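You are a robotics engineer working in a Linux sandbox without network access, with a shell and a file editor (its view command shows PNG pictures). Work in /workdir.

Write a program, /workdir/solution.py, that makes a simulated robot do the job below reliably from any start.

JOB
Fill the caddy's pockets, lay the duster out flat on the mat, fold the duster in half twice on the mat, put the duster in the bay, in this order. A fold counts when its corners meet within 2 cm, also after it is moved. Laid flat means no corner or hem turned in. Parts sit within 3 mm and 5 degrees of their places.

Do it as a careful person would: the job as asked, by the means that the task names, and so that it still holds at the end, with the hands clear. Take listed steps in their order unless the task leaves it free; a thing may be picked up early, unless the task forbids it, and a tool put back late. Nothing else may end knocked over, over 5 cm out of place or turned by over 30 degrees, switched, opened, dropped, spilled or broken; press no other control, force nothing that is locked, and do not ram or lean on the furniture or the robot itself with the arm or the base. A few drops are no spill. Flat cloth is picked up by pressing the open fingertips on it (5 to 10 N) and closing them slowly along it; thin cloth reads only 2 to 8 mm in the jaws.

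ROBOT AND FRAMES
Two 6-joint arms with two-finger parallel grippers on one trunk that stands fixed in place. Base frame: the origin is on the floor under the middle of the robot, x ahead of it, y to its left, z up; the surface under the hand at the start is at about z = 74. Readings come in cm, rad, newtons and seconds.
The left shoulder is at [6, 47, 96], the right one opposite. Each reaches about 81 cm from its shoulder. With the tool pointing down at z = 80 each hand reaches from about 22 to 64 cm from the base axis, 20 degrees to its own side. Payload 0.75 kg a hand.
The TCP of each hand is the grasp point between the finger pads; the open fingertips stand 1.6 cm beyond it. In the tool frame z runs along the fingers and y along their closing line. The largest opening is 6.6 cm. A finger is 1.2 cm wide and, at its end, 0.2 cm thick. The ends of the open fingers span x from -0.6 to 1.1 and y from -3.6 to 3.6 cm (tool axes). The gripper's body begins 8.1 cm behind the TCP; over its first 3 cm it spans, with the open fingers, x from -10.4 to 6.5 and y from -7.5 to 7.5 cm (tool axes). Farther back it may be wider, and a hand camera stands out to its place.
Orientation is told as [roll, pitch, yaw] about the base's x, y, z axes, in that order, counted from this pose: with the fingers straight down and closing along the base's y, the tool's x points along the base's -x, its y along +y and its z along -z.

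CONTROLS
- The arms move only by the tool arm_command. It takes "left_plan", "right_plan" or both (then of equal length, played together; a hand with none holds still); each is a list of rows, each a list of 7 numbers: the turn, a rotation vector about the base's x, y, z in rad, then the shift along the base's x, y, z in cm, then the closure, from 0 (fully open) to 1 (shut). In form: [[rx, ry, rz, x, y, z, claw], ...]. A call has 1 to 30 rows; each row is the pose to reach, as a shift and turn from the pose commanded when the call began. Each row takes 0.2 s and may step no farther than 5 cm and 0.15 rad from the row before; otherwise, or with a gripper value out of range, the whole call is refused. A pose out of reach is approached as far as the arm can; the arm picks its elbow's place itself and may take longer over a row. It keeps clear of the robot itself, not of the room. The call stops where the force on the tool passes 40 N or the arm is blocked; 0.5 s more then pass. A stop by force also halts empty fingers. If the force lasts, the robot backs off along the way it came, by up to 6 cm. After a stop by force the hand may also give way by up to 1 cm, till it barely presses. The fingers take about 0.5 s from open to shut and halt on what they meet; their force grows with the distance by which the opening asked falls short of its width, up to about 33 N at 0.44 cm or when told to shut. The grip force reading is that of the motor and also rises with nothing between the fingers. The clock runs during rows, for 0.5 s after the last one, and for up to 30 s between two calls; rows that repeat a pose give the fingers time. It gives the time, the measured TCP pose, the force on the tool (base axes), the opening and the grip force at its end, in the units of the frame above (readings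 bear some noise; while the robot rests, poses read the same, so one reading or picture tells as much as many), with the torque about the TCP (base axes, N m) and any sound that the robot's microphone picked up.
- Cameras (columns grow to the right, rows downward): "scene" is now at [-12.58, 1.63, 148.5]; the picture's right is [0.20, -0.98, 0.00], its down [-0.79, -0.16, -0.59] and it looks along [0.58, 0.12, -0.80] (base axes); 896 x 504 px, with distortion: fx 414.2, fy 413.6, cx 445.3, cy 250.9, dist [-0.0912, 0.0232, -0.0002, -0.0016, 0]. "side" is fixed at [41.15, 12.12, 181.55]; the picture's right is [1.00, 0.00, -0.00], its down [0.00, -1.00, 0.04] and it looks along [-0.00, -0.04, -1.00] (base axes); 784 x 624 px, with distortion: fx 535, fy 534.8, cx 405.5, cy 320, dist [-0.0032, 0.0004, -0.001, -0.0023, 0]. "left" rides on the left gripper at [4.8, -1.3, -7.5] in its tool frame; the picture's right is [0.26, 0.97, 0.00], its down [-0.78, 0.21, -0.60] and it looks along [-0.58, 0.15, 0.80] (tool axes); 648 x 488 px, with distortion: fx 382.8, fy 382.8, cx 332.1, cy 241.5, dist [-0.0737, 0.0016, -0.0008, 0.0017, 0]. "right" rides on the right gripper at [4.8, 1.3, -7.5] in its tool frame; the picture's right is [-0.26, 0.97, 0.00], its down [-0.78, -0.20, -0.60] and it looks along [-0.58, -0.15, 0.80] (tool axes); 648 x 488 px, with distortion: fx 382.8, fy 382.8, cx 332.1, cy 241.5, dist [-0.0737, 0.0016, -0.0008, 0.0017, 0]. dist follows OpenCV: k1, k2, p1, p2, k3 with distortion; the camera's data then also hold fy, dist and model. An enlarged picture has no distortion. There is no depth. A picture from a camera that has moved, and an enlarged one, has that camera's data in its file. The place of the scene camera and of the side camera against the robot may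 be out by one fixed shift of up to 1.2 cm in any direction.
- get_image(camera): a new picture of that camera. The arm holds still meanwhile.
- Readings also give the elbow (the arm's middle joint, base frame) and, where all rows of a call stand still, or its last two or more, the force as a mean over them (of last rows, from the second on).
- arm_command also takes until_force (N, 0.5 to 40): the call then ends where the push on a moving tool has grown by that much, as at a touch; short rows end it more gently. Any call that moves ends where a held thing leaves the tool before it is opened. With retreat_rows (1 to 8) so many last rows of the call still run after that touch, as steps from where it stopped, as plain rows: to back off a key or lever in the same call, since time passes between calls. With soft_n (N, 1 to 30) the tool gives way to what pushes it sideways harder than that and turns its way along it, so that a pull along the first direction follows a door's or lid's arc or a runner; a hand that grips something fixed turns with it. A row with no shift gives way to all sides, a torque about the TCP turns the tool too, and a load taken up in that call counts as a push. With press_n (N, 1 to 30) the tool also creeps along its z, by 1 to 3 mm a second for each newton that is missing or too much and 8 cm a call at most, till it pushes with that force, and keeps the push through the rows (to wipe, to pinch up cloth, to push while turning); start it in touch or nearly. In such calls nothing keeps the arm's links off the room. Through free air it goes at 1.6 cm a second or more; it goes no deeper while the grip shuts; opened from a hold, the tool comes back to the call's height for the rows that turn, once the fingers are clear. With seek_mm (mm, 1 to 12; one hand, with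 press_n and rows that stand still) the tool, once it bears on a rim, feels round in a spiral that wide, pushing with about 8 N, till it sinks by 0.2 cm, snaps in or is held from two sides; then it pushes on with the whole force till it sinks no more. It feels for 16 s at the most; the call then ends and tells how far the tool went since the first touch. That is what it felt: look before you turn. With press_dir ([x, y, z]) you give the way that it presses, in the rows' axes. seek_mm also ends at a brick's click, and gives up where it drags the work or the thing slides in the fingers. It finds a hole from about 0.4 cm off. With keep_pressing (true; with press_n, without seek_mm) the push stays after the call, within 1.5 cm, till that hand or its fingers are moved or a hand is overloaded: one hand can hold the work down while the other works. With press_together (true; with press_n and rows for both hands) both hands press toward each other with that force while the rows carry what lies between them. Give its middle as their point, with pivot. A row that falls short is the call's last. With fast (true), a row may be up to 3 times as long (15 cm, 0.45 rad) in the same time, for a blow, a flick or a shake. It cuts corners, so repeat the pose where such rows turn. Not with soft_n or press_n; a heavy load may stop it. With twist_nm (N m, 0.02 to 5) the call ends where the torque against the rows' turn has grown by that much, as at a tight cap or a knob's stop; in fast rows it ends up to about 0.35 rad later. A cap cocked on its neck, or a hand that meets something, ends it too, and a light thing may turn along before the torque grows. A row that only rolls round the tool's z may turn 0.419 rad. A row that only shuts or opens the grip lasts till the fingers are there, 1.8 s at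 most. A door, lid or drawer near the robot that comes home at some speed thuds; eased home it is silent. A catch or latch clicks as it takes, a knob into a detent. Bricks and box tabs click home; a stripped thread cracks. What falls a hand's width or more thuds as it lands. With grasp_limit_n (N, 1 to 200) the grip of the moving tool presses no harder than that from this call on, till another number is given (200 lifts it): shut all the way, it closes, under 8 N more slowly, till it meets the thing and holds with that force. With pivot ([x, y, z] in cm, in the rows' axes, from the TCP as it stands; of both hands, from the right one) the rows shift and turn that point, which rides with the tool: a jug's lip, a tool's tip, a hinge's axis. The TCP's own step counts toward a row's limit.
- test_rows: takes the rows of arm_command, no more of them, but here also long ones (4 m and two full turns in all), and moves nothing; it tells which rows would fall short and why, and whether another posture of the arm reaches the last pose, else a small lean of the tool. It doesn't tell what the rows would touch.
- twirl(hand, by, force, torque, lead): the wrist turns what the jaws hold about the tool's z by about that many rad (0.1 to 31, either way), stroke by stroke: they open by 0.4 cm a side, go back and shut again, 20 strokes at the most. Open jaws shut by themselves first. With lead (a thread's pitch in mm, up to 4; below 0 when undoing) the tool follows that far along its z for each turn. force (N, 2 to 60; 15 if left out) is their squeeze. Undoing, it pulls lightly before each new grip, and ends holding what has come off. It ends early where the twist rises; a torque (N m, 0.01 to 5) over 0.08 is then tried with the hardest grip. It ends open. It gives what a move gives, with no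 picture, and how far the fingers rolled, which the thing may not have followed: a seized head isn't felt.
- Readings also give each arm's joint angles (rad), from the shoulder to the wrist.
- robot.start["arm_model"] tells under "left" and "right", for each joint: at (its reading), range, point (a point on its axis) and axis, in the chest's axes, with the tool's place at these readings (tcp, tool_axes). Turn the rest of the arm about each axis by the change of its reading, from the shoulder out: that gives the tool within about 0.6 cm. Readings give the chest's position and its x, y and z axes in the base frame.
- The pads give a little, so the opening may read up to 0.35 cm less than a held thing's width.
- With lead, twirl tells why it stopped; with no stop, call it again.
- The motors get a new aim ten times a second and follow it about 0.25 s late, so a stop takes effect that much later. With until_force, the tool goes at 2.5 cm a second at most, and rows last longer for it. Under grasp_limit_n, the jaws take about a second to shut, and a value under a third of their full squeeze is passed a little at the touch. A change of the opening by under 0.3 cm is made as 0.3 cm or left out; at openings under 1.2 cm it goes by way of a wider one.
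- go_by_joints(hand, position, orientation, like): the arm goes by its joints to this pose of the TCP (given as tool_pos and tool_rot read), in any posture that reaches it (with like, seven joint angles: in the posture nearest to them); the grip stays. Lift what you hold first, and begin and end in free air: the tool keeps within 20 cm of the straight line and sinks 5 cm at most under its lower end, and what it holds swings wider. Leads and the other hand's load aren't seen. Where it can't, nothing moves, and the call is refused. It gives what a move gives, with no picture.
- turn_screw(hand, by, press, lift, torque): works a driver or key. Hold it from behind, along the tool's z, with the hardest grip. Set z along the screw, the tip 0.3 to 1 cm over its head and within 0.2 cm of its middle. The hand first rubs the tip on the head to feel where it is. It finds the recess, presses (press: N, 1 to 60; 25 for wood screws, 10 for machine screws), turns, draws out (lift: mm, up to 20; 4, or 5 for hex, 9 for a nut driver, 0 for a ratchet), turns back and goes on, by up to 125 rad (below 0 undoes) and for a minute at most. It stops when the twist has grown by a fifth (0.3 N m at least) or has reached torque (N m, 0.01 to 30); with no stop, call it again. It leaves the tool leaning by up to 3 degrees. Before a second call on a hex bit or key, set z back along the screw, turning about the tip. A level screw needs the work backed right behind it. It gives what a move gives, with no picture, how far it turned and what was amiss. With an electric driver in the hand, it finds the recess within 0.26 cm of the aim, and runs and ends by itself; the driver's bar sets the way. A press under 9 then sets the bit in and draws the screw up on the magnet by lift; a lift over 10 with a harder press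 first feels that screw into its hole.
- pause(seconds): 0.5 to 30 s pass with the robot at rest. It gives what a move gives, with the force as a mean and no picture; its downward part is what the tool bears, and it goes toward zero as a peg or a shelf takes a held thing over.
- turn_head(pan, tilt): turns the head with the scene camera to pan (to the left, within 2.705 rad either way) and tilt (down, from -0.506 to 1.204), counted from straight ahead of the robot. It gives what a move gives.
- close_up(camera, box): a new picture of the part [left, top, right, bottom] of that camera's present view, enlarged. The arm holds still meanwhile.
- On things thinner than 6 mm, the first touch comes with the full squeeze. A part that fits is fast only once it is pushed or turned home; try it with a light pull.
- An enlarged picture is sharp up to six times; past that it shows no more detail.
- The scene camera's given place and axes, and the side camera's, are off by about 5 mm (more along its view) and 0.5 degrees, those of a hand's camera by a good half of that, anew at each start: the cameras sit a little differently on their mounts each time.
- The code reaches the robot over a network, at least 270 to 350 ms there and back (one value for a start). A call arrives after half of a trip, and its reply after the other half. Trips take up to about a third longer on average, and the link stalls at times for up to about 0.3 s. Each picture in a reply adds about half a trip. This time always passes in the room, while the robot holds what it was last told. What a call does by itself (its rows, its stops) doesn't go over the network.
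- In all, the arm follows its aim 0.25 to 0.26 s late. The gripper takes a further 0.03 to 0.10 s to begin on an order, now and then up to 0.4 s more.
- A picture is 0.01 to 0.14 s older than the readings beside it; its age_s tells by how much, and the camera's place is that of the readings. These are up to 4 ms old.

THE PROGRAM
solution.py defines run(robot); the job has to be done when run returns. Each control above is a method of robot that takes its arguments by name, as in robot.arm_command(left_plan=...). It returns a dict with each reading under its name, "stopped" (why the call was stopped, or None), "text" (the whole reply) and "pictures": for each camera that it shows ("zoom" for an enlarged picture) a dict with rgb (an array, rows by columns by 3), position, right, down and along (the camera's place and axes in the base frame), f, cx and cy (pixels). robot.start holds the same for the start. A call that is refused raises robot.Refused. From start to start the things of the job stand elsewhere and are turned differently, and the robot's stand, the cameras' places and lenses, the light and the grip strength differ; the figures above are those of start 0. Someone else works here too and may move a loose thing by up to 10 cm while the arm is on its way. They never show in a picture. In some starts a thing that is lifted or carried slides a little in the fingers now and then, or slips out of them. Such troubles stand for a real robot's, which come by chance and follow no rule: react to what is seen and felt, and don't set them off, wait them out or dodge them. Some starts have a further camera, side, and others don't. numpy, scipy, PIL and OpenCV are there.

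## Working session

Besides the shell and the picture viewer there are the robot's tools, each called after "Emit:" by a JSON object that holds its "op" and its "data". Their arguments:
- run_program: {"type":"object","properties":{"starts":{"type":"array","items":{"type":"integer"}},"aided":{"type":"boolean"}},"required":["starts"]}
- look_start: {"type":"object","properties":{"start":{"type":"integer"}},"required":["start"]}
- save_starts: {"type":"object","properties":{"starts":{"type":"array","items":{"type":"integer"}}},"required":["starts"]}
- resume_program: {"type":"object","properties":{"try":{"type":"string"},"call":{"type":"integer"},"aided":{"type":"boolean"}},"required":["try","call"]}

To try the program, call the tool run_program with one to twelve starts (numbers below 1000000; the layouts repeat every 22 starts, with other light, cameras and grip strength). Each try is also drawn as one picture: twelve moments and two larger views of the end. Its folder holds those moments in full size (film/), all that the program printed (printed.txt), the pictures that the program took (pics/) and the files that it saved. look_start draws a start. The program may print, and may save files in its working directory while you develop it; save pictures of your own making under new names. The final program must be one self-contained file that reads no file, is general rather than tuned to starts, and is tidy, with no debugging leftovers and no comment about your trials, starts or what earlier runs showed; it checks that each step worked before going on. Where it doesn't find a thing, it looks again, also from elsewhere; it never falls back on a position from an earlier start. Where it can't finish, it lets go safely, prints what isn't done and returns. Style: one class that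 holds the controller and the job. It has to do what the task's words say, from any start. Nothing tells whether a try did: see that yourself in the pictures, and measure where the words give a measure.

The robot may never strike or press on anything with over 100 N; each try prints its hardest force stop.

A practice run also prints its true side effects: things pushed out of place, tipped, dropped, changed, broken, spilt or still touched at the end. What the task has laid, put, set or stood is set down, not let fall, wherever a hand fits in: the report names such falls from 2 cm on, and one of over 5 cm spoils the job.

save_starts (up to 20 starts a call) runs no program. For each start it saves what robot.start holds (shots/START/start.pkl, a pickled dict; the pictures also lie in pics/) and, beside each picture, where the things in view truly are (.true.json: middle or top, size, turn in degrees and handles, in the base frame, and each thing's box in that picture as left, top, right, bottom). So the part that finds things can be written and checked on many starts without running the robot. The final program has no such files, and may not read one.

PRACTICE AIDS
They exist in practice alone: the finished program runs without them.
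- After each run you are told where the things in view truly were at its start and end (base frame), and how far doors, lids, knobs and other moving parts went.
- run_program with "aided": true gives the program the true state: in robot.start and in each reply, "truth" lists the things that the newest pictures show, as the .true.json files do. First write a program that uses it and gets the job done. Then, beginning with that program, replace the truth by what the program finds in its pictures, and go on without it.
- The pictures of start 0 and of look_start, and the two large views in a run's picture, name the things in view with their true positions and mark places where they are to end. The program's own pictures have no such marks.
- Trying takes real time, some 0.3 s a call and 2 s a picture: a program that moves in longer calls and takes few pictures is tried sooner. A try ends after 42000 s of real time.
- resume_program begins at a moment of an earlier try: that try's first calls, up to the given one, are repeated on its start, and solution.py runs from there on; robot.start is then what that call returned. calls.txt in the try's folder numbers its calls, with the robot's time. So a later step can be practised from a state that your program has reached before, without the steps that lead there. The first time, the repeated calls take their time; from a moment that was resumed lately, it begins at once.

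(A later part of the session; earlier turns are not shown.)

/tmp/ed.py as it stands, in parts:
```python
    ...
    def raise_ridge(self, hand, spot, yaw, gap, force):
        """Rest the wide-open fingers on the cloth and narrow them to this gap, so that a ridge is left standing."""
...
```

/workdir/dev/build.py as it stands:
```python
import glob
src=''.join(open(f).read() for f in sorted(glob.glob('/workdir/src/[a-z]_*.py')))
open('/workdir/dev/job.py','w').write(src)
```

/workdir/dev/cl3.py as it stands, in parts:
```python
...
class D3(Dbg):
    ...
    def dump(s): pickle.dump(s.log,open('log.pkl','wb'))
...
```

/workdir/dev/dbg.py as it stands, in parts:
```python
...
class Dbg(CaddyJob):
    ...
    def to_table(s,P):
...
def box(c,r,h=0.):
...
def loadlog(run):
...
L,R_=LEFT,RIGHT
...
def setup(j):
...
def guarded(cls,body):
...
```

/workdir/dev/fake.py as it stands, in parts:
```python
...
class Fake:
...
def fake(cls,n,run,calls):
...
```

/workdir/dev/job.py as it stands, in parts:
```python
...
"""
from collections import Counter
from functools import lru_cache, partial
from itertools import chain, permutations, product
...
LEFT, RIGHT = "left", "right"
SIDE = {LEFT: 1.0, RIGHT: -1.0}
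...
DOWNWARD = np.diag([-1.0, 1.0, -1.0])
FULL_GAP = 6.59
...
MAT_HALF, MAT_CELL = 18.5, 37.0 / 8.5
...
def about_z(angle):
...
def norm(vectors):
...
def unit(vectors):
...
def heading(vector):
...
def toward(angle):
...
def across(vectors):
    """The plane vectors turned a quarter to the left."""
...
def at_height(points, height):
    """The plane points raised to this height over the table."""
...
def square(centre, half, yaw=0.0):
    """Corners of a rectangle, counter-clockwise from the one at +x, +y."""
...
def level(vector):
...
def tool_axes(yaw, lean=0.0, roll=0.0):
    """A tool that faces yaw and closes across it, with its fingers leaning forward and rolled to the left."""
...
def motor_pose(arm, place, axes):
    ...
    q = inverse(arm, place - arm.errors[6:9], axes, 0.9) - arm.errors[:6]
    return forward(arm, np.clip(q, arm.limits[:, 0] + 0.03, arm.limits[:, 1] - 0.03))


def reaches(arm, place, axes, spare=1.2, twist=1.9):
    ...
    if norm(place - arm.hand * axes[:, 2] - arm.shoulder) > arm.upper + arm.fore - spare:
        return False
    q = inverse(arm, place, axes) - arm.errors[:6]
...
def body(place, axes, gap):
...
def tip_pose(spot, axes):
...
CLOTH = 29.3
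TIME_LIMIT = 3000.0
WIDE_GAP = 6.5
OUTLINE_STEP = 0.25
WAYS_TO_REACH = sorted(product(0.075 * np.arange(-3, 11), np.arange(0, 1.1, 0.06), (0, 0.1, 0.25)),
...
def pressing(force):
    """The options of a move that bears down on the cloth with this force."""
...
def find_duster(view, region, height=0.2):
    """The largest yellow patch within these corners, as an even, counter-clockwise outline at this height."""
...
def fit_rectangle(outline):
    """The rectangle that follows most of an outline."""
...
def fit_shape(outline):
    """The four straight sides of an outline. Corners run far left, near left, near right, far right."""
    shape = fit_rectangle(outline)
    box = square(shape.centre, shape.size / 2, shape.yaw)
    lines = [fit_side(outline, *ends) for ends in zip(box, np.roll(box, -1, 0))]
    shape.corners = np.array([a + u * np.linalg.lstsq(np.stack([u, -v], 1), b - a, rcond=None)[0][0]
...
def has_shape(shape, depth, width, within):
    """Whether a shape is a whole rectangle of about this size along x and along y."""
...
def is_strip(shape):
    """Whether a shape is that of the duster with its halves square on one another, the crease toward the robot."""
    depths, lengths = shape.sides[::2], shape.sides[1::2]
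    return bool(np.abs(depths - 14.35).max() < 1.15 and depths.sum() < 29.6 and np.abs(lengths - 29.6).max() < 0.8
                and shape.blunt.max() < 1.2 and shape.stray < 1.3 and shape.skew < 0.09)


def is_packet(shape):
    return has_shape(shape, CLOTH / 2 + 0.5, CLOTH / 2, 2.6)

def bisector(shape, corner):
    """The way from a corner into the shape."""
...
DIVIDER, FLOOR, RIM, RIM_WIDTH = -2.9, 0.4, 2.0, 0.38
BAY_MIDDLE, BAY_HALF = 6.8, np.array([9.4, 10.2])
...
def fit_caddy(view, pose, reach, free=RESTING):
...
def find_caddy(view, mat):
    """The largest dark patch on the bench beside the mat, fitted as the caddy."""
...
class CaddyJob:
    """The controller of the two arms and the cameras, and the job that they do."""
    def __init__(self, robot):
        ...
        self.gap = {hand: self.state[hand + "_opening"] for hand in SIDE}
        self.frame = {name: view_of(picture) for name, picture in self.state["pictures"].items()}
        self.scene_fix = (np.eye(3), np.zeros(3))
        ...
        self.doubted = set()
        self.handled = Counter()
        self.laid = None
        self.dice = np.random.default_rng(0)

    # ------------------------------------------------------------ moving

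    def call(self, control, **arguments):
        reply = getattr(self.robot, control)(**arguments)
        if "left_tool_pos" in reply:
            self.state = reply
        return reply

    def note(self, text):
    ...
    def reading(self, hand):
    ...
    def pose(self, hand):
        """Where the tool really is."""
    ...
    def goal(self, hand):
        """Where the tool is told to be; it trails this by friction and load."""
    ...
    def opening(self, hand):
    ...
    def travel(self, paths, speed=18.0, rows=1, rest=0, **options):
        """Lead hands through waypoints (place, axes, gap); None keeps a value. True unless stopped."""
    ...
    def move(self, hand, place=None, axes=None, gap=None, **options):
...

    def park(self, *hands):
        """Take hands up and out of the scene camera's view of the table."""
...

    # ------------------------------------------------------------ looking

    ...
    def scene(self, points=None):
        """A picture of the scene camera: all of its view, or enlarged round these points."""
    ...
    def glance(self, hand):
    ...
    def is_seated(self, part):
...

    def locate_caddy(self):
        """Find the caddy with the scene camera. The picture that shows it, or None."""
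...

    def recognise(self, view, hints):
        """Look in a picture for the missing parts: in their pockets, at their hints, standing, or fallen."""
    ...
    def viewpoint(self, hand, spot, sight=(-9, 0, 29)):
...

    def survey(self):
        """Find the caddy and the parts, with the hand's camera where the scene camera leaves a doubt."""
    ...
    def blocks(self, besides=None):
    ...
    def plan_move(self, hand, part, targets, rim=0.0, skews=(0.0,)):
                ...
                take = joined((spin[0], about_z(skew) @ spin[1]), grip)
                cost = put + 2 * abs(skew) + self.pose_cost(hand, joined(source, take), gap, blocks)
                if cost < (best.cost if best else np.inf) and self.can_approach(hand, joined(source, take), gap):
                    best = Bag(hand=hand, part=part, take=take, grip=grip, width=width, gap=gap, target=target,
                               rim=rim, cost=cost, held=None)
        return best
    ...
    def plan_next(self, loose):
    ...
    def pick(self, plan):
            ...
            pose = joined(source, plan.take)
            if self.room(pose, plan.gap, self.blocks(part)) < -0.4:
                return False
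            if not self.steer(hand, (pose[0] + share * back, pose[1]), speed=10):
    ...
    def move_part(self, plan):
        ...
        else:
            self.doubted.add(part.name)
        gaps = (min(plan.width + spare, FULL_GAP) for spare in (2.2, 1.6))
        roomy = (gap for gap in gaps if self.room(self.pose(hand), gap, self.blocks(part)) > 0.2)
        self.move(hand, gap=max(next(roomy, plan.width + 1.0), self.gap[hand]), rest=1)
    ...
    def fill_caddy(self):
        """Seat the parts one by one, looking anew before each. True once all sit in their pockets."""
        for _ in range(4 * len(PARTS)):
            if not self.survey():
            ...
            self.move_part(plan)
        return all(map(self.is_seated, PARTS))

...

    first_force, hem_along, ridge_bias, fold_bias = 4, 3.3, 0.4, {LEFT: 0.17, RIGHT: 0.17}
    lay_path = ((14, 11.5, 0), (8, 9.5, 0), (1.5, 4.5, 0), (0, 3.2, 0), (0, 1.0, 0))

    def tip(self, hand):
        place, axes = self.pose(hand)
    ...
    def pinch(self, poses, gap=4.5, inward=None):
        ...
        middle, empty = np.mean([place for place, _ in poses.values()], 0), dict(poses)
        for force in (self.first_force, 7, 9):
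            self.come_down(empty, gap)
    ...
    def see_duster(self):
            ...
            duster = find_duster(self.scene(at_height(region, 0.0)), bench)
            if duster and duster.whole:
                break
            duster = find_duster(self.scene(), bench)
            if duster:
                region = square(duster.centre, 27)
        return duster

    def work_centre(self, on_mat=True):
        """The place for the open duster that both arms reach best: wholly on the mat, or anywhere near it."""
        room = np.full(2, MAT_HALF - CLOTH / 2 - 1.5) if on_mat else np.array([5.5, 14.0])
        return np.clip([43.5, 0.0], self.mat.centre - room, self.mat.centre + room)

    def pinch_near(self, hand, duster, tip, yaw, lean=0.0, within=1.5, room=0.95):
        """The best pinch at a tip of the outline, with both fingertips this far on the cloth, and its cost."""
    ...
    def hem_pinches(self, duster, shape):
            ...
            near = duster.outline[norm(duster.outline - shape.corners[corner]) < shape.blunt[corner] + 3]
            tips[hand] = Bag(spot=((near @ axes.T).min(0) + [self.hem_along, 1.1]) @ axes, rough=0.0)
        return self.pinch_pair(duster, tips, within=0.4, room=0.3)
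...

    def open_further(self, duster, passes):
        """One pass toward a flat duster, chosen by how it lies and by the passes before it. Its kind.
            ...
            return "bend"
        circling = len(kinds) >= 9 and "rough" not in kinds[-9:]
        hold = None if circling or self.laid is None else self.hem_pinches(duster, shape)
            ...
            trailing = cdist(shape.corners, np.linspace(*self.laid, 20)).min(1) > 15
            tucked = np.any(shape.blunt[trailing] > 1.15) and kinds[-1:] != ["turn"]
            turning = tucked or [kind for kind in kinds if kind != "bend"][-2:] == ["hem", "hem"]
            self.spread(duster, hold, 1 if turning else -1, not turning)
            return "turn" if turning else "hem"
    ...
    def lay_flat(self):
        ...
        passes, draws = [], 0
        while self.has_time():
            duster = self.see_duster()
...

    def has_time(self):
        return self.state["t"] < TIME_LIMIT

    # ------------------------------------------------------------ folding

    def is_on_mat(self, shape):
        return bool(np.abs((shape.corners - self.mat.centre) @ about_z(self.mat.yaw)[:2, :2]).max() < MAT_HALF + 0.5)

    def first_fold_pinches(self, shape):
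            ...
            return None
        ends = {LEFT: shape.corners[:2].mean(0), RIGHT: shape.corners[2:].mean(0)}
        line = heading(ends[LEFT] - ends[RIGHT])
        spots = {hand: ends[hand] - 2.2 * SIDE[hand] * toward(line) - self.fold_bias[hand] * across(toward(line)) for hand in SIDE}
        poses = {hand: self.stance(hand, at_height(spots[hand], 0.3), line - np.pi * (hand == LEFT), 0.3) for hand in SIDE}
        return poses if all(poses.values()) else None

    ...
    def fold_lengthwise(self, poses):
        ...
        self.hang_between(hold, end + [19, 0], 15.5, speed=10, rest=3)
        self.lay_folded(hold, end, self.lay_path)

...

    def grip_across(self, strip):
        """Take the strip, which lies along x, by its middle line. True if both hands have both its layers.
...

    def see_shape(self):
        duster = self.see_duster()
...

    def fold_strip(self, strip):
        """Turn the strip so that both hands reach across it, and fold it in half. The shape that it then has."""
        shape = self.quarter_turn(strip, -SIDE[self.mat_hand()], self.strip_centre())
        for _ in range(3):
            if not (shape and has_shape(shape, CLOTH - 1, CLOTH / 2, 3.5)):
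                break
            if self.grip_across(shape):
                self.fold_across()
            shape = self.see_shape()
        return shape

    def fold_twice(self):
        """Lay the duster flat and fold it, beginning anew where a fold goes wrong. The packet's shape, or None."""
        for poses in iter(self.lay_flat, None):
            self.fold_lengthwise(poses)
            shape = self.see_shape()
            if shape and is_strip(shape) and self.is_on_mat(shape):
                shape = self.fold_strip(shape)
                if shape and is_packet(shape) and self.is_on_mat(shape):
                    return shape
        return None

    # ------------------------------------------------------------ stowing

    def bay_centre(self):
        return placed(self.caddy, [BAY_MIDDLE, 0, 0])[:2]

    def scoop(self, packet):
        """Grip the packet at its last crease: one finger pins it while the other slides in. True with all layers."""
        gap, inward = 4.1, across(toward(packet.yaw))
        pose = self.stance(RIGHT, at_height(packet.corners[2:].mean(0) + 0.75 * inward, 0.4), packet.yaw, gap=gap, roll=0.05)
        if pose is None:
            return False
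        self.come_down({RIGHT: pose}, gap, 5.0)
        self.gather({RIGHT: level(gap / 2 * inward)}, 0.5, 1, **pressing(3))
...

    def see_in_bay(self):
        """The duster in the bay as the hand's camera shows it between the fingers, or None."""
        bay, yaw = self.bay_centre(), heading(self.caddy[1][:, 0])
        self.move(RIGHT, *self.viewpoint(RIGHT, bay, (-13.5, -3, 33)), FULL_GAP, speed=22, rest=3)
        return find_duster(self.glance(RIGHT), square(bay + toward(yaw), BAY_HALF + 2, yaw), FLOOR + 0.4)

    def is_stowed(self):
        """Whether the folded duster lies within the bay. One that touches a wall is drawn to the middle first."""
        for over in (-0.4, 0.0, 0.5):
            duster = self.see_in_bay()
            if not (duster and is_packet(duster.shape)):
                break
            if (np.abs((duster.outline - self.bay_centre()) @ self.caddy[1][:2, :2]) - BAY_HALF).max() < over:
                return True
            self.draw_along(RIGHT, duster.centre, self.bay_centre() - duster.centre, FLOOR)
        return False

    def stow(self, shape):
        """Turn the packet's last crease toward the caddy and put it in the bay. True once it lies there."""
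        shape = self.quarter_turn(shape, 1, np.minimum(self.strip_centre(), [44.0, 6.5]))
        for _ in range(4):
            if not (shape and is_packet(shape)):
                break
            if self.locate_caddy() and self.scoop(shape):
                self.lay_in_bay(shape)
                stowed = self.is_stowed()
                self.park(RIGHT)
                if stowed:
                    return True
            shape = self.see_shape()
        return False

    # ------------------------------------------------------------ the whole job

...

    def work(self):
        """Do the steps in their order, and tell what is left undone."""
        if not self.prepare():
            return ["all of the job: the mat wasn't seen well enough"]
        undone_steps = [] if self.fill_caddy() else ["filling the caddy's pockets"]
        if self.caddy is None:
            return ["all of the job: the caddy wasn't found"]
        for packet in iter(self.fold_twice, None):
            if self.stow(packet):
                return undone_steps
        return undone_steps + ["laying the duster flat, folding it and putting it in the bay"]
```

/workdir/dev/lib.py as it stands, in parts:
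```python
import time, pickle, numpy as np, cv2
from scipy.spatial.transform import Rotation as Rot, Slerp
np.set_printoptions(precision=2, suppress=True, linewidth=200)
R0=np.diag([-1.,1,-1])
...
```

```bash
cd /workdir; cp -r src dev/src_093; grep -l Traceback runs/080_start*/log.txt; python3 - <<'E'
import re
def sub(f,a,b,n=1):
    s=open(f).read(); assert s.count(a)>=1,(f,a[:60]); assert n!=1 or s.count(a)==1,(f,a[:60],s.count(a)); open(f,'w').write(s.replace(a,b))
def between(f,a,b,new):
    s=open(f).read(); i=s.index(a); k=s.index(b,i); open(f,'w').write(s[:i]+new+s[k:])
A,B,C,D,E,F=[f'src/{n}.py' for n in('a_geom','b_cloth','c_parts','d_ctrl','e_caddy','f_duster')]
sub(A,'from collections import Counter\n','import time\nfrom collections import Counter\n')
sub(A,'np.clip(q, arm.limits[:, 0] + 0.03, arm.limits[:, 1] - 0.03)','np.clip(q, arm.limits[:, 0] + 0.09, arm.limits[:, 1] - 0.03)')
# controller
sub(D,'''        reply = getattr(self.robot, control)(**arguments)
''','''        try:
            reply = getattr(self.robot, control)(**arguments)
        except self.robot.Refused as refusal:
            return {"stopped": "refused", "text": str(refusal)}
''')
sub(D,'''        self.handled = Counter()
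''','''        self.handled = Counter()
        self.failures = Counter()
''')
sub(D,'''        self.dice = np.random.default_rng(0)
''','''        self.dice = np.random.default_rng(0)
        self.began = time.monotonic()
''')
between(D,'    def park(self','    # ------------------------------------------------------------ looking','''    def home(self, hand):
        return self.arms[hand].shoulder + [24.0, 6.0 * SIDE[hand], 6.0]

    def way_home(self, hand):
        place, axes = self.goal(hand)
        return [(np.r_[place[:2], max(place[2], TABLE + 15)], axes), (), (self.home(hand), tool_axes(0.0), FULL_GAP)]

    def park(self, *hands):
        """Take hands up and out of the scene camera's view of the table; by its joints, an arm that is stuck."""
        self.travel({hand: self.way_home(hand) for hand in hands}, speed=22, rest=1)
        for hand in hands:
            if norm(self.pose(hand)[0] - self.home(hand)) > 8:
                self.travel({hand: self.way_home(hand)}, speed=22, rest=1)
            if norm(self.pose(hand)[0] - self.home(hand)) > 8:
                self.call("go_by_joints", hand=hand, position=self.home(hand).tolist(), orientation=[0, 0, 0],
                          like=self.posture[hand])
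            if norm(self.reading(hand)[0] - self.aim[hand][0]) > 1.2:
                self.call("pause", seconds=0.5)
                self.aim[hand] = self.reading(hand)

''')
sub(D,'''        self.frame = {name''','''        self.posture = {hand: [float(angle) for angle in self.state[hand + "_joint angles"]] for hand in SIDE}
        self.frame = {name''')
# parts
sub(E,'''                cost = put + 2 * abs(skew) + self.pose_cost(hand, joined(source, take), gap, blocks)
''','''                key = (hand, part.name, *np.round((source[1] @ take[1])[:, 2] * 3))
                cost = put + 2 * abs(skew) + self.pose_cost(hand, joined(source, take), gap, blocks)
                cost += [0, 0.3, 1.5, np.inf][min(self.failures[key], 3)]
''')
sub(E,'rim=rim, cost=cost, held=None)','rim=rim, cost=cost, key=key, held=None)')
sub(E,'''            if self.room(pose, plan.gap, self.blocks(part)) < -0.4:
''','''            if clearance(body(*pose, plan.gap), self.blocks(part)) < -0.4:
''')
sub(E,'''            self.doubted.add(part.name)
''','''            self.doubted.add(part.name)
            self.failures[plan.key] += 1
''')
between(E,'        for _ in range(4 * len(PARTS)):','        return all(map(self.is_seated, PARTS))','''        vain_looks = 0
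        for _ in range(5 * len(PARTS)):
            seen = self.survey()
            if seen and all(map(self.is_seated, PARTS)):
                return True
            loose = [part for part in PARTS if seen and part.name in self.found and not self.is_seated(part)]
            plan = self.plan_next(loose) if loose else None
            if plan:
                self.move_part(plan)
                continue
            vain_looks += 1
            if vain_looks == 3:
                break
            self.failures.clear()
''')
sub(E,'        return all(map(self.is_seated, PARTS))','        return False')
# cloth vision
sub(B,'TIME_LIMIT = 3000.0\n','TIME_LIMIT = 36000.0\n')
sub(B,'''    return bool(np.abs(depths - 14.35).max() < 1.15 and depths.sum() < 29.6 and np.abs(lengths - 29.6).max() < 0.8
                and shape.blunt.max() < 1.2 and shape.stray < 1.3 and shape.skew < 0.09)
''','''    return bool(np.abs(depths - 14.15).max() < 1.15 and np.ptp(depths) < 0.95 and np.abs(lengths - 29.6).max() < 0.8
                and shape.blunt.max() < 1.2 and shape.stray < 1.3 and shape.skew < 0.09)
''')
sub(B,'''def bisector(''','''def corner_gap(packet, loose, crease):
    """About how far the packet's four corners lie apart, told by how far any of them sticks out.

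    They lie at the corner of its shape that is numbered loose; the side numbered crease is its last crease.
    """
    ends, shut = packet.shape.corners[crease:crease + 2], packet.shape.corners[loose - 2]
    points = (packet.outline - shut) @ np.array([across(unit(ends[1] - ends[0])), unit(ends.mean(0) - shut)]).T
    points = points[points.min(1) > 9]
    if not (is_packet(packet.shape) and len(points)):
        return np.inf
    reach = points.max(0)
    return float(1.2 + 1.2 * np.maximum(reach - 14.5, 0).sum() + 0.5 * norm(points - reach).min())


def bisector(''')
# cloth handling
between(F,'    first_force, hem_along','    def tip(self','''    ridge_bias, ridge_skew = 0.3, 0.0

''')
sub(F,'(self.first_force, 7, 9)','(4, 7, 9)')
sub(F,'[self.hem_along, 1.1]','[3.3, 1.1]')
sub(F,'''        spots = {hand: ends[hand] - 2.2 * SIDE[hand] * toward(line) - self.fold_bias[hand] * across(toward(line)) for hand in SIDE}
        poses = {hand: self.stance(hand, at_height(spots[hand], 0.3), line - np.pi * (hand == LEFT), 0.3) for hand in SIDE}
''','''        poses = {hand: self.stance(hand, at_height(ends[hand] + 2.2 * toward(yaws[hand]) + 0.55 * ahead, 0.3),
                                   yaws[hand], 0.3) for hand in SIDE}
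''')
sub(F,'''        ends = {LEFT: shape.corners[:2].mean(0), RIGHT: shape.corners[2:].mean(0)}
        line = heading(ends[LEFT] - ends[RIGHT])
''','''        ends, yaws, ahead = middle_line(shape)
''')
sub(B,'''def bisector(''','''def middle_line(shape):
    """For each hand, its end of the shape's middle line and the heading from there along it; and the way ahead."""
    ends = {LEFT: shape.corners[:2].mean(0), RIGHT: shape.corners[2:].mean(0)}
    line = heading(ends[LEFT] - ends[RIGHT])
    return ends, {LEFT: line - np.pi, RIGHT: line}, -across(toward(line))


def bisector(''')
sub(F,'self.lay_folded(hold, end, self.lay_path)','self.lay_folded(hold, end, ((14, 11.5, 0), (8, 9.5, 0), (1.5, 4.5, 0), (0, 3.2, 0), (0, 1.0, 0)))')
between(F,'    def grip_across(','    def see_shape(','''    def raise_ridge(self, strip):
        """Push the strip's halves toward each other near its open side, so that both layers arch up between."""
        ends, yaws, ahead = middle_line(strip)
        other = RIGHT if self.mat_hand() == LEFT else LEFT
        middle, out = ends[other] + 3.5 * toward(yaws[other]), {self.mat_hand(): ahead, other: -ahead}
        poses = {hand: self.stance(hand, at_height(middle + 4.8 * out[hand], 0.4), heading(ahead), gap=0.0,
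                                   roll=-0.72 * SIDE[hand]) for hand in SIDE}
        if not all(poses.values()):
            return
        self.come_down(poses, 0.0, 6.0)
        self.travel({hand: [(), (), (), (self.goal(hand)[0] - level(1.5 * out[hand]),)] for hand in SIDE},
                    speed=3, rest=2, **pressing(3))
        self.aim = {hand: self.reading(hand) for hand in SIDE}
        self.travel({hand: [(self.goal(hand)[0] + np.r_[0.3 * out[hand], 1.5],),
                            (self.goal(hand)[0] + np.r_[2 * out[hand] + 5 * SIDE[hand] * across(ahead), 7],)]
                     for hand in SIDE}, speed=12)
        self.park(*SIDE)

    def grip_across(self, strip):
        """Take the strip, which lies along x, by the ridge across it. True if both hands have both its layers."""
        ends, yaws, ahead = middle_line(strip)
        insets = {hand: 1.9 if hand == self.mat_hand() else 2.2 for hand in SIDE}
        poses = {hand: tip_pose(at_height(ends[hand] + insets[hand] * toward(yaws[hand]) + self.ridge_bias * ahead, 0.4),
                                tool_axes(yaws[hand], 0.75)) for hand in SIDE}
        self.come_down(poses, 6.0, 6.0)
        for gaps in ((6, 6, 6, 6, 5.5, 5, 4.5, 4), (4, 3.5, 3, 2.5), (2.5, 2, 1.6, 1.3), (1.3, 0.55, 0, 0)):
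            self.travel({hand: [(None, None, gap) for gap in gaps] for hand in SIDE}, rest=1, **pressing(8))
            for hand in SIDE:
                self.aim[hand][0][2] = self.reading(hand)[0][2]
        self.take_up(poses)
        if all(map(self.holds_four_plies, SIDE)):
            return True
        self.correct({hand: (self.pose(hand)[0] + (TABLE + 0.3 - self.tip(hand)[2]) * UP, poses[hand][1])
                      for hand in SIDE})
        self.travel({hand: [(None, None, gap) for gap in (0, 0, 0, *np.linspace(1.5, WIDE_GAP, 7))] for hand in SIDE},
                    rest=1, **pressing(6))
        self.lift_off(*SIDE)
        return False

    def fold_across(self):
        """Hang the strip from its middle line and lay it down with the new crease toward the robot."""
        hold, y = Bag(facing=True), self.mat.centre[1]
        end = np.array([max(self.mat.centre[0] - 14.5, 34.0), np.clip(0, y - 8.5, y + 8.5)])
        self.hang_between(hold, end + [20, 0], 15.5, speed=10, rest=3)
        self.lay_folded(hold, end, ((19, 10.0, 0.2), (11, 7.9, 0.3), (3.5, 1.5, 0.16), (0, 1.2, 0.08)))

''')
between(F,'    def fold_strip(','    # ------------------------------------------------------------ stowing','''    def fold_strip(self, strip):
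        """Turn the strip so that both hands reach across it, and fold it in half. False if it couldn't be gripped."""
        shape = self.quarter_turn(strip, -SIDE[self.mat_hand()], self.strip_centre())
        for _ in range(3):
            if not (shape and has_shape(shape, CLOTH - 1, CLOTH / 2, 3.5)):
                break
            self.raise_ridge(shape)
            shape = self.see_shape()
            if shape and self.grip_across(shape):
                self.fold_across()
                return True
            shape = self.see_shape()
        return False

    def loose_corner(self):
        """At which corner of a freshly folded packet the duster's own corners lie."""
        return 3 if self.mat_hand() == LEFT else 0

    def tolerance(self):
        """The gap between corners that will do: what the job allows, or more once time runs short."""
        return CORNER_GAP + 8 * max(self.time_spent() - 0.7, 0)

    def fold_twice(self):
        """Lay the duster flat and fold it, beginning anew where a fold goes wrong. The packet's shape, or None."""
        for poses in iter(self.lay_flat, None):
            self.fold_lengthwise(poses)
            strip = self.see_shape()
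            if strip and is_strip(strip) and self.is_on_mat(strip) and self.fold_strip(strip):
                packet = self.see_duster()
                if packet and corner_gap(packet, self.loose_corner(), 1) < self.tolerance():
                    return packet.shape
        return None

''')
sub(B,'WIDE_GAP = 6.5\n','CORNER_GAP = 2.0\nWIDE_GAP = 6.5\n')
sub(F,'''    def has_time(self):
        return self.state["t"] < TIME_LIMIT
''','''    def time_spent(self):
        return (time.monotonic() - self.began) / TIME_LIMIT
''')
sub(F,'while self.has_time():','while self.time_spent() < 1:')
sub(F,'''    def open_further(self, duster, passes):''','''    def tug(self, shape):
        """Draw out a pleat that shortens one side of an otherwise open duster. False if there is none."""
        side = int(shape.sides.argmin())
        lack, ends = CLOTH - shape.sides[side], [side, (side + 1) % 4]
        if not 0.8 < lack < 5.5 or np.sort(shape.sides)[1] < CLOTH - 1.3 or shape.blunt.max() > 1.5:
            return False
        short, other = sorted(ends, key=lambda corner: norm(shape.corners[corner] - shape.corners[corner - 2]))
        spot = shape.corners[short] + 2.8 * bisector(shape, short)
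        shift = (lack + 0.3) * unit(shape.corners[short] - shape.corners[other])
        return self.draw_along(LEFT if spot[1] > 0 else RIGHT, spot, shift)

    def open_further(self, duster, passes):''')
sub(F,'''        circling = len(kinds)''','''        if "tug" not in kinds[-2:] and self.tug(shape):
            return "tug"
        circling = len(kinds)''')
sub(F,'''            tucked = np.any(shape.blunt[trailing] > 1.15) and kinds[-1:] != ["turn"]
            turning = tucked or [kind for kind in kinds if kind != "bend"][-2:] == ["hem", "hem"]
''','''            spreads = [kind for kind in kinds if kind not in ("bend", "tug")]
            tucked = np.any(shape.blunt[trailing] > 1.15) and spreads[-1:] != ["turn"]
            turning = tucked or spreads[-2:] == ["hem", "hem"]
''')
E
sed -n '/^def find_caddy/,/^def /p' src/c_parts.py; sed -n '/^def fit_caddy/,/^def /p' src/c_parts.py; grep -n "BAY\|FLOOR\|RIM" src/c_parts.py
```

```text
def find_caddy(view, mat):
    """The largest dark patch on the bench beside the mat, fitted as the caddy."""
    grid = np.moveaxis(np.mgrid[-32:24:0.5, -85:-10:0.5], 0, -1) + mat.centre
    seen = sample(colours(view).smooth, project(view, at_height(grid, 1.2)), 255)
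    dark = ndimage.binary_fill_holes((seen.max(2) < 105) & (np.ptp(seen, axis=2) < 25) & (grid[..., 0] > 21))
    best = Bag(pose=None, quality=0.0)
    guesses = []
    for yaw in mat.yaw + np.arange(-0.6, 0.61, 0.05):
        local = np.abs(np.moveaxis(np.mgrid[-24:24.1:0.5, -24:24.1:0.5], 0, -1) @ about_z(yaw)[:2, :2]) - CADDY_HALF
        score = cv2.filter2D(dark * 1.0, -1, np.select([local.max(2) < 0, local.max(2) < 2.5], [1.0, -1.0]), borderType=cv2.BORDER_CONSTANT)
        guesses.append((score.max(), yaw, grid.reshape(-1, 2)[score.argmax()]))
    for _, yaw, centre in sorted(guesses, key=lambda guess: -guess[0])[:3]:
        best = max(best, fit_caddy(view, (at_height(centre, 0.0), about_z(yaw)), 1.5), key=QUALITY)
    return best


def attitudes(part, fallen):
def fit_caddy(view, pose, reach, free=RESTING):
    return fit_pose(view, partial(match_caddy, view), pose, np.array([-9.0, 0, 0]), reach, free, np.eye(3))


def preferring(plain, other):
10:DIVIDER, FLOOR, RIM, RIM_WIDTH = -2.9, 0.4, 2.0, 0.38
11:BAY_MIDDLE, BAY_HALF = 6.8, np.array([9.4, 10.2])
143:    loops = [(part.pocket + perimeter(part.foot + RIM_WIDTH, 0.3), RIM, 1) for part in PARTS]
302:    blocks = [([0, 0], CADDY_HALF, FLOOR)] + [(part.pocket, part.foot + RIM_WIDTH, RIM) for part in PARTS]
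```

```bash
cd /workdir; cat > dev/ed.py <<'E'
def sub(f,a,b,n=1):
    s=open(f).read(); assert s.count(a)==n,(f,a[:60],s.count(a)); open(f,'w').write(s.replace(a,b))
def between(f,a,b,new):
    s=open(f).read(); i=s.index(a); k=s.index(b,i) if b else len(s); open(f,'w').write(s[:i]+new+s[k:])
A,B,C,D,E,F=[f'/workdir/src/{n}.py' for n in('a_geom','b_cloth','c_parts','d_ctrl','e_caddy','f_duster')]
E
python3 - <<'E'
import sys; sys.path.insert(0,'dev')
from ed import *
sub(B,'''    shape = fit_rectangle(outline)
''','''    shape = fit_rectangle(outline)
    shape.outline = outline
''')
between(B,'    ends, shut = packet.shape','    reach = points.max(0)','''    if packet is None or not has_shape(packet, CLOTH / 2 + 0.5, CLOTH / 2 + 0.5, 3.2):
        return np.inf
    ends, shut = packet.corners[crease:crease + 2], packet.corners[loose - 2]
    points = (packet.outline - shut) @ np.array([across(unit(ends[1] - ends[0])), unit(ends.mean(0) - shut)]).T
    points = points[points.min(1) > 8]
''')
between(B,'def is_packet(','def corner_gap','')
sub(F,'''    def is_on_mat(self, shape):
        return bool(np.abs((shape.corners - self.mat.centre) @ about_z(self.mat.yaw)[:2, :2]).max() < MAT_HALF + 0.5)
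''','''    def is_on_mat(self, shape, over=0.5):
        return bool(np.abs((shape.corners - self.mat.centre) @ about_z(self.mat.yaw)[:2, :2]).max() < MAT_HALF + over)
''')
between(F,'    def loose_corner(','    # ------------------------------------------------------------ stowing','''    def corner_gap(self, packet, turns=0):
        """About how far the corners of the packet lie apart, after it has been turned left by so many quarters."""
        return corner_gap(packet, (turns - (self.mat_hand() == LEFT)) % 4, 1 + turns)

    def is_neat(self, packet, turns=0):
        """Whether the packet's corners meet. As time runs short, a worse packet is better than none."""
        return self.corner_gap(packet, turns) < CORNER_GAP + 8 * max(self.time_spent() - 0.7, 0)

    def fold_twice(self):
        """Lay the duster flat and fold it, beginning anew where a fold goes wrong. The packet's shape, or None."""
        for poses in iter(self.lay_flat, None):
            self.fold_lengthwise(poses)
            strip = self.see_shape()
            if strip and is_strip(strip) and self.is_on_mat(strip) and self.fold_strip(strip):
                packet = self.see_shape()
                if self.is_neat(packet) and self.is_on_mat(packet, 1.5):
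                    return packet
        return None

''')
between(F,'    def see_in_bay(','    # ------------------------------------------------------------ the whole job','''    def see_in_bay(self):
        """The shape of the duster in the bay as the hand's camera shows it, or None."""
        bay, yaw = self.bay_centre(), heading(self.caddy[1][:, 0])
        view = self.look_down(RIGHT, bay)
        duster = view and find_duster(view, square(bay + toward(yaw), BAY_HALF + 2, yaw), FLOOR + 0.4)
        return duster and duster.shape

    def settle_in_bay(self):
        """The packet's shape if it lies within the bay, else None. One that touches a wall is drawn off it first."""
        for over in (-0.2, 0.2, 0.5):
            packet = self.see_in_bay()
            if self.corner_gap(packet, 1) == np.inf:
                break
            if (np.abs((packet.outline - self.bay_centre()) @ self.caddy[1][:2, :2]) - BAY_HALF).max() < over:
                return packet
            self.draw_along(RIGHT, packet.centre, self.bay_centre() - packet.centre, FLOOR)
        return None

    def stow(self, packet):
        """Turn the packet's last crease toward the caddy and put it in the bay. Its shape there, or None."""
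        packet = self.quarter_turn(packet, 1, np.minimum(self.strip_centre(), [44.0, 6.5]))
        for _ in range(4):
            if self.corner_gap(packet, 1) > 2 * CORNER_GAP and not self.is_neat(packet, 1):
                break
            if self.locate_caddy() and self.scoop(packet):
                self.lay_in_bay(packet)
                return self.settle_in_bay()
            packet = self.see_shape()
        return None

''')
between(F,'    def work(self):',None,'''    def work(self):
        """Do the steps in their order. What is left undone, or None."""
        if not self.prepare():
            return "all of the job, as the mat wasn't seen well enough"
        if not self.fill_caddy():
            missing = ", ".join(part.name for part in PARTS if self.caddy is None or not self.is_seated(part))
            return f"filling the pockets ({missing}), and all the steps with the duster"
        for packet in iter(self.fold_twice, None):
            packet = self.stow(packet)
            if self.is_neat(packet, 1):
                gap = self.corner_gap(packet, 1)
                return f"a neat fold, as the corners seem to lie {gap:.1f} cm apart" if gap > CORNER_GAP else None
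        return "laying the duster flat, folding it twice and putting it in the bay"


def run(robot):
    job = CaddyJob(robot)
    undone_steps = job.work()
    job.park(LEFT, RIGHT)
    print(f"Not done: {undone_steps}." if undone_steps else "The job is done.")
''')
sub(F,'''            if duster and duster.whole:
                break
            duster = find_duster(self.scene(), bench)
            if duster:
                region = square(duster.centre, 27)
        return duster
''','''            if duster and duster.whole:
                break
            duster = find_duster(self.scene(), bench)
            if duster:
                region = square(duster.centre, 27)
            else:
                self.park(*SIDE)
        for hand, aside in product(SIDE, (10, 30)):
            if duster is None:
                view = self.look_down(hand, self.work_centre(False) + [0, aside * SIDE[hand]])
                duster = view and find_duster(view, bench)
        return duster
''')
between(E,'    def locate_caddy(','    def recognise(','''    def caddy_views(self):
        """Pictures of the bench beside the mat: from the scene camera, and then from the hand's."""
        for half in ([25, 26], [32, 50]):
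            yield self.scene(np.vstack([at_height(square(self.mat.centre + [-1, -36], half), z) for z in (0, 9)]))
        yield from filter(None, (self.look_down(RIGHT, self.mat.centre + [0, y]) for y in (-38, -54)))

    def locate_caddy(self):
        """Find the caddy. The picture that shows it, or None."""
        for view in self.caddy_views():
            fit = fit_caddy(view, self.caddy, 0.6) if self.caddy else None
            if fit is None or fit.quality < 0.4:
                fit = find_caddy(view, self.mat)
            if fit.quality > 0.3:
                self.caddy = fit.pose
                return view
        return None

''')
sub(E,'''    def survey(self):''','''    def look_down(self, hand, spot):
        """The hand camera's picture of a spot on the bench, seen between the fingers, or None."""
        pose = self.viewpoint(hand, spot, (-13.5, 3 * SIDE[hand], 33))
        if pose is None:
            return None
        self.move(hand, *pose, FULL_GAP, speed=22, rest=3)
        view = self.glance(hand)
        self.park(hand)
        return view

    def survey(self):''')
sub(F,'    ridge_bias, ridge_skew = 0.3, 0.0\n','    ridge_bias = 0.3\n')
E
cat > dev/u2.py <<'E'
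from pa import *
import traceback
seen_strip=job.is_strip; job.is_strip=lambda sh: sh.ok
class U(P3):
    limit=4700; plan={}; far=None; pending=None; on_mat=0
    def time_spent(s): return 0. if time.time()-s.t0<s.limit else 1.
    def corners(s): return s.to_table(s.truth['duster']['own_corners'])
    def spread_of(s): C=s.corners(); return norm(C[:,None]-C[None]).max()
    def err1(s,tag):
        C=s.corners(); E=[C[b]-C[a] for a,b in zip(s.far,s.near)]; s.log[-1]['err']=(tag,s.far,s.near); s.dump(); s.note('ERR',tag,*E,'top %.1f'%(s.truth['duster']['top_z']-74)); return max(norm(e[:2]) for e in E)
    def err4(s,tag):
        C=s.corners(); o=C[s.order[0]]; s.log[-1]['err']=(tag,s.far,s.near); s.log[-1]['order']=s.order; s.dump()
        s.note('ERR',tag,'max %.1f'%s.spread_of(),'top %.1f'%(s.truth['duster']['top_z']-74),*[(C[k]-o) for k in s.order[1:]])
    def pic(s,tag,c,h=0.):
        s.tag='probe '+tag; s.scene(np.vstack([box(c,15,0.),box(c,11,h+1)])); s.err4(tag); s.tag=None
    def mid(s): return (s.tip(L)+s.tip(R_))[:2]/2
    def call(s,c,**k):
        r=super().call(c,**k)
        if c=='go_by_joints' or 'out of reach' in r['text']: s.note('   REACH',c,[l for l in r['text'].split('\n') if 'reach' in l])
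        return r
    def pinch(s,poses,*a,**k):
        ok=super().pinch(poses,*a,**k)
        if not ok: s.note('MISSED')
        return ok
    def open_further(s,d,passes): k=super().open_further(d,passes); s.note('PASS',k); return k
    def draw_onto_mat(s,sh): ok=super().draw_onto_mat(sh); s.note('PASS','draw' if ok else 'nodraw'); return ok
    def fold_lengthwise(s,poses):
        s.note('FOLD1'); C=s.corners(); o=np.argsort(-C[:,0]); s.far=sorted(o[:2],key=lambda k:-C[k,1]); s.near=sorted(o[2:],key=lambda k:-C[k,1])
        a,b=(1,0) if s.mat_hand()==L else (0,1); s.order=[s.far[a],s.near[a],s.near[b],s.far[b]]
        super().fold_lengthwise(poses); s.pending='fold1'
    def see_shape(s):
        sh=super().see_shape(); tag,s.pending=s.pending,None
        if tag=='fold1':
            e=s.err1(tag); s.note('  strip %.1f'%e,sh and (seen_strip(sh),s.is_on_mat(sh)))
            if sh: sh.ok=e<2.7 and has_shape(sh,CLOTH/2,CLOTH,2.4)
        elif tag: s.err4(tag)
        if tag=='fold2': s.on_mat=s.spread_of(); s.note('  packet est %.1f'%s.corner_gap(sh),sh and s.is_on_mat(sh,1.5))
        return sh
    def is_neat(s,p,turns=0): return p is not None and s.spread_of()<3.6
    def swivel(s,*a): super().swivel(*a); s.pending='turned'
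    def raise_ridge(s,sh): s.note('FOLD2',s.mat_hand(),sh.centre,'%.0f'%np.degrees(sh.yaw)); super().raise_ridge(sh); s.pending='ridge'
    def grip_across(s,sh):
        ok=super().grip_across(sh); s.note('  GRIP',ok,[s.opening(h) for h in SIDE]); s.pending='nogrip'
        if ok: s.pic('held',s.mid())
        return ok
    def hang_between(s,hold,c,z,**k):
        super().hang_between(hold,c,z,**k)
        if hold.width<14 and z<16: s.pic('hang',c,12.); s.note('   H',s.tip(R_)[2]-s.corners()[s.order,2],'width %.1f'%hold.width)
    def fold_across(s): super().fold_across(); s.pending='fold2'
    def scoop(s,p):
        s.note('  before scoop est %.1f'%s.corner_gap(p,1)); ok=super().scoop(p); s.note('SCOOP',ok); s.pic('scoop',p.centre); s.pending='after scoop'; return ok
    def see_in_bay(s):
        s.tag='bay'; d=super().see_in_bay(); s.tag=None; s.err4('bay'); s.pending=None
        if d: s.note('  bay est %.1f'%s.corner_gap(d,1),d.sides,d.blunt,d.centre-s.bay_centre(),'%.0f'%np.degrees(d.yaw),'over %.1f'%(np.abs((d.outline-s.bay_centre())@s.caddy[1][:2,:2])-BAY_HALF).max())
        return d
    def cycle(s):
        for bad in range(3):
            try:
                for p in iter(s.fold_twice,None):
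                    ok=s.stow(p) is not None; s.pic('end',s.bay_centre()); s.note('RESULT',ok,'mat %.1f bay %.1f'%(s.on_mat,s.spread_of()))
                break
            except Exception:
                traceback.print_exc(file=s.out); s.out.flush(); s.travel({h:[(None,None,4.)] for h in SIDE}); s.park(*SIDE)
        s.note('END')
def main(j):
    setup(j); ok=j.fill_caddy(); j.note('PARTS',ok)
    if ok: j.cycle()
def stuck(j):
    setup(j); h=L; p,R=np.array([63.9,11.6,102.4]),Rotation.from_euler('xyz',[.606,-.198,-1.784]).as_matrix()@DOWNWARD
    j.move(h,p+[-4,2,0],R); j.note(j.state['left_joint angles'])
    j.move(h,p+[2,-1,0],R,rest=2); j.note('clipped',j.state['left_joint angles'],j.arms[h].crank); j.shift(h,np.array([-5.,3,0])); j.note('back',j.state['left_joint angles'])
    r=j.call('arm_command',left_plan=[[0,0,0,2.*k,-1.2*k,0,0] for k in range(1,7)]); j.note(r['text'][:200],j.state['left_joint angles']); j.aim[h]=j.reading(h)
    j.park(*SIDE); j.note('parked',j.state['left_joint angles'],j.pose(h)[0])
    j.move(h,p+[-4,2,0],R); r=j.call('go_by_joints',hand=h,position=j.home(h).tolist(),orientation=[0,0,0],like=j.posture[h]); j.note(r['text'][:300],j.state['left_joint angles'])
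    j.aim[h]=j.reading(h); v=j.look_down(R_,j.mat.centre+[0,-46]); f=find_caddy(v,j.mat); j.note(f.quality,f.pose[0],j.locate_caddy() and j.caddy[0])
E
python3 dev/build.py; python3 -m pyflakes dev/job.py 2>&1 | head; cat > solution.py <<'E'
import sys; sys.path.insert(0,'/workdir/dev')
from u2 import *
run=guarded(U,stuck)
E
cat > dev/smoke.py <<'E'
import sys; sys.path.insert(0,'/workdir/dev')
from fake import *
from u2 import *
Fake.Refused=ValueError
for n,strip,packet in((13,214,256),(0,None,587),(14,None,499),(9,None,307),(8,None,462)):
    LOG=loadlog(f'080_start{n}'); k=[e['n'] for e in LOG if e.get('err',[''])[0]=='turned' and e['n']<packet][-1]
    j,r,E=fake(U,n,f'080_start{n}',[k]); j.truth=E[k]['truth']; d=pickle.load(open(f'/workdir/runs/080_start{n}/s{k}.pkl','rb'))
    for a in('caddy','found','far','near','order'): setattr(j,a,d[a])
    sh=j.see_shape(); n0=j.n; j.raise_ridge(sh); print(n,'ridge calls',j.n-n0,j.grip_across(sh)); j.fold_across()
    r.pics=[E[packet]]; p=j.see_shape(); print(j.corner_gap(p),j.tug(p)); j.locate_caddy=lambda:True; j.quarter_turn=lambda *a:p; j.is_neat=lambda *a:True; print(j.stow(p))
for n,k in((16,282),(3,300),(3,343)):
    j,r,E=fake(U,n,f'080_start{n}',[k]); j.caddy=pickle.load(open(f'/workdir/runs/080_start{n}/s{k}.pkl','rb'))['caddy']; d=j.see_duster(); j.laid=[np.array([30,10]),np.array([30,-10])]; print(j.open_further(d,[])); print(j.first_fold_pinches(d.shape) is not None)
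E
python3 dev/smoke.py 2>&1 | tail -30
```

```text
python3.13: No module named pyflakes
13 ridge calls 6 True
4.03575620180508 False
None
0 ridge calls 6 True
2.6747386039644354 False
None
14 ridge calls 6 True
3.1791871378888814 False
None
9 ridge calls 6 True
4.5449814245487214 False
None
8 ridge calls 6 True
5.135058451541861 False
None
tug
False
bend
False
turn
True
```

Emit:
{"op": "run_program", "data": {"starts": [9], "aided": true}}

```text
start 9: the program ran to its end; ended at 29 s after 13 calls; force stops 0; side effects: none; picture: runs/094_start9/film.png
truly, at the start (base frame, cm): lens cleaner bottle middle [56.5, -36.7, 78.8], turned 165.0 degrees; pocket line tester middle [27.2, -33.4, 77.4], turned 69.0 degrees; pocket torch middle [35.5, -31.1, 77.8], turned 45.0 degrees; fuse case middle [42.3, -34.2, 75.8], turned 6.0 degrees; spare lock relay middle [41.6, -25.8, 75.9], turned 62.0 degrees; spare push switch middle [48.1, -28.5, 75.8], turned -164.0 degrees; small screw pot middle [50.2, -36.2, 76.0], turned -158.0 degrees; duster middle [39.4, 13.9, 75.5], its own corners [[44.1, 20.2, 74.1], [40.2, 14.9, 74.1], [29.0, 5.1, 74.1], [29.5, 14.5, 74.1]], 28% lying open; mat top [39.6, -6.0, 74.0], turned -90.0 degrees; bay top [45.6, -52.5, 74.4], turned -90.0 degrees; service caddy middle [38.8, -52.5, 75.2], turned -90.0 degrees; leaflet middle [74.3, -35.7, 87.3], turned -87.0 degrees
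truly, at the end (base frame, cm): lens cleaner bottle middle [56.5, -36.7, 78.8], turned 165.0 degrees; pocket line tester middle [27.2, -33.4, 77.4], turned 69.0 degrees; pocket torch middle [35.5, -31.1, 77.8], turned 45.0 degrees; fuse case middle [42.3, -34.2, 75.8], turned 6.0 degrees; spare lock relay middle [41.6, -25.8, 75.9], turned 62.0 degrees; spare push switch middle [48.1, -28.5, 75.8], turned -164.0 degrees; small screw pot middle [50.2, -36.2, 76.0], turned -158.0 degrees; duster middle [39.4, 13.9, 75.5], its own corners [[44.1, 20.2, 74.1], [40.2, 14.9, 74.1], [29.0, 5.1, 74.1], [29.5, 14.5, 74.1]], 28% lying open; mat top [39.6, -6.0, 74.0], turned -90.0 degrees; bay top [45.6, -52.5, 74.4], turned -90.0 degrees; service caddy middle [38.8, -52.5, 75.2], turned -90.0 degrees
```

```bash
cd /workdir; cat runs/094_start9/log.txt | cut -c1-400
```

```text
[3|p0|t9|r14] [0.581, 0.604, 0.0, 0.915, -0.07, 1.016, -1.162]
[4|p0|t11|r16] clipped [0.569, 0.939, 0.0, 0.333, -0.052, 1.262, -1.196] 0.1960919564306407
[5|p0|t12|r18] back [0.569, 0.565, 0.0, 1.044, -0.059, 0.942, -1.182]
[6|p0|t14|r20]    REACH arm_command ['left hand out of reach, approached as far as the arm can: row 3 (row 3: the arm is stretched; short by 1.2 cm and 0.0 rad)']
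[6|p0|t14|r20] t: 13.7
left_tool_pos: [63.76, 11.28, 101.37]
left_tool_rot: [0.592, -0.164, -1.815]
left_wrist_force: [-3.9, 1.7, -0.2]
left_torque: [-0.04, -0.08, 0.04]
left_opening: 6.59
left_grasp_force: 0.1
left [0.569, 0.956, 0.0, 0.298, -0.052, 1.276, -1.197]
[7|p0|t18|r26] parked [-0.227, -0.377, 0.0, 2.058, -0.044, 1.447, -0.257] [ 30.05  53.08 102.96]
[9|p0|t24|r32]    REACH go_by_joints []
[9|p0|t24|r32] t: 24.2
left_tool_pos: [30.2, 52.97, 101.61]
left_tool_rot: [0.002, 0.011, -0.007]
left_wrist_force: [4.3, 0.1, 0.4]
left_torque: [0.03, -0.1, -0.01]
left_opening: 6.59
left_grasp_force: 0.1
left_joint angles: [-0.239, -0.344, 0.0, 2.072, -0.003, 1.426, -0.246]
left_elbow: [1.59, 45.88, 126.19]
righ [-0.239, -0.344, 0.0, 2.072, -0.003, 1.426, -0.246]
[13|p2|t28|r40] 0.6884816753926701 [ 39.08 -52.04  74.  ] [ 38.71 -52.45  74.  ]
```

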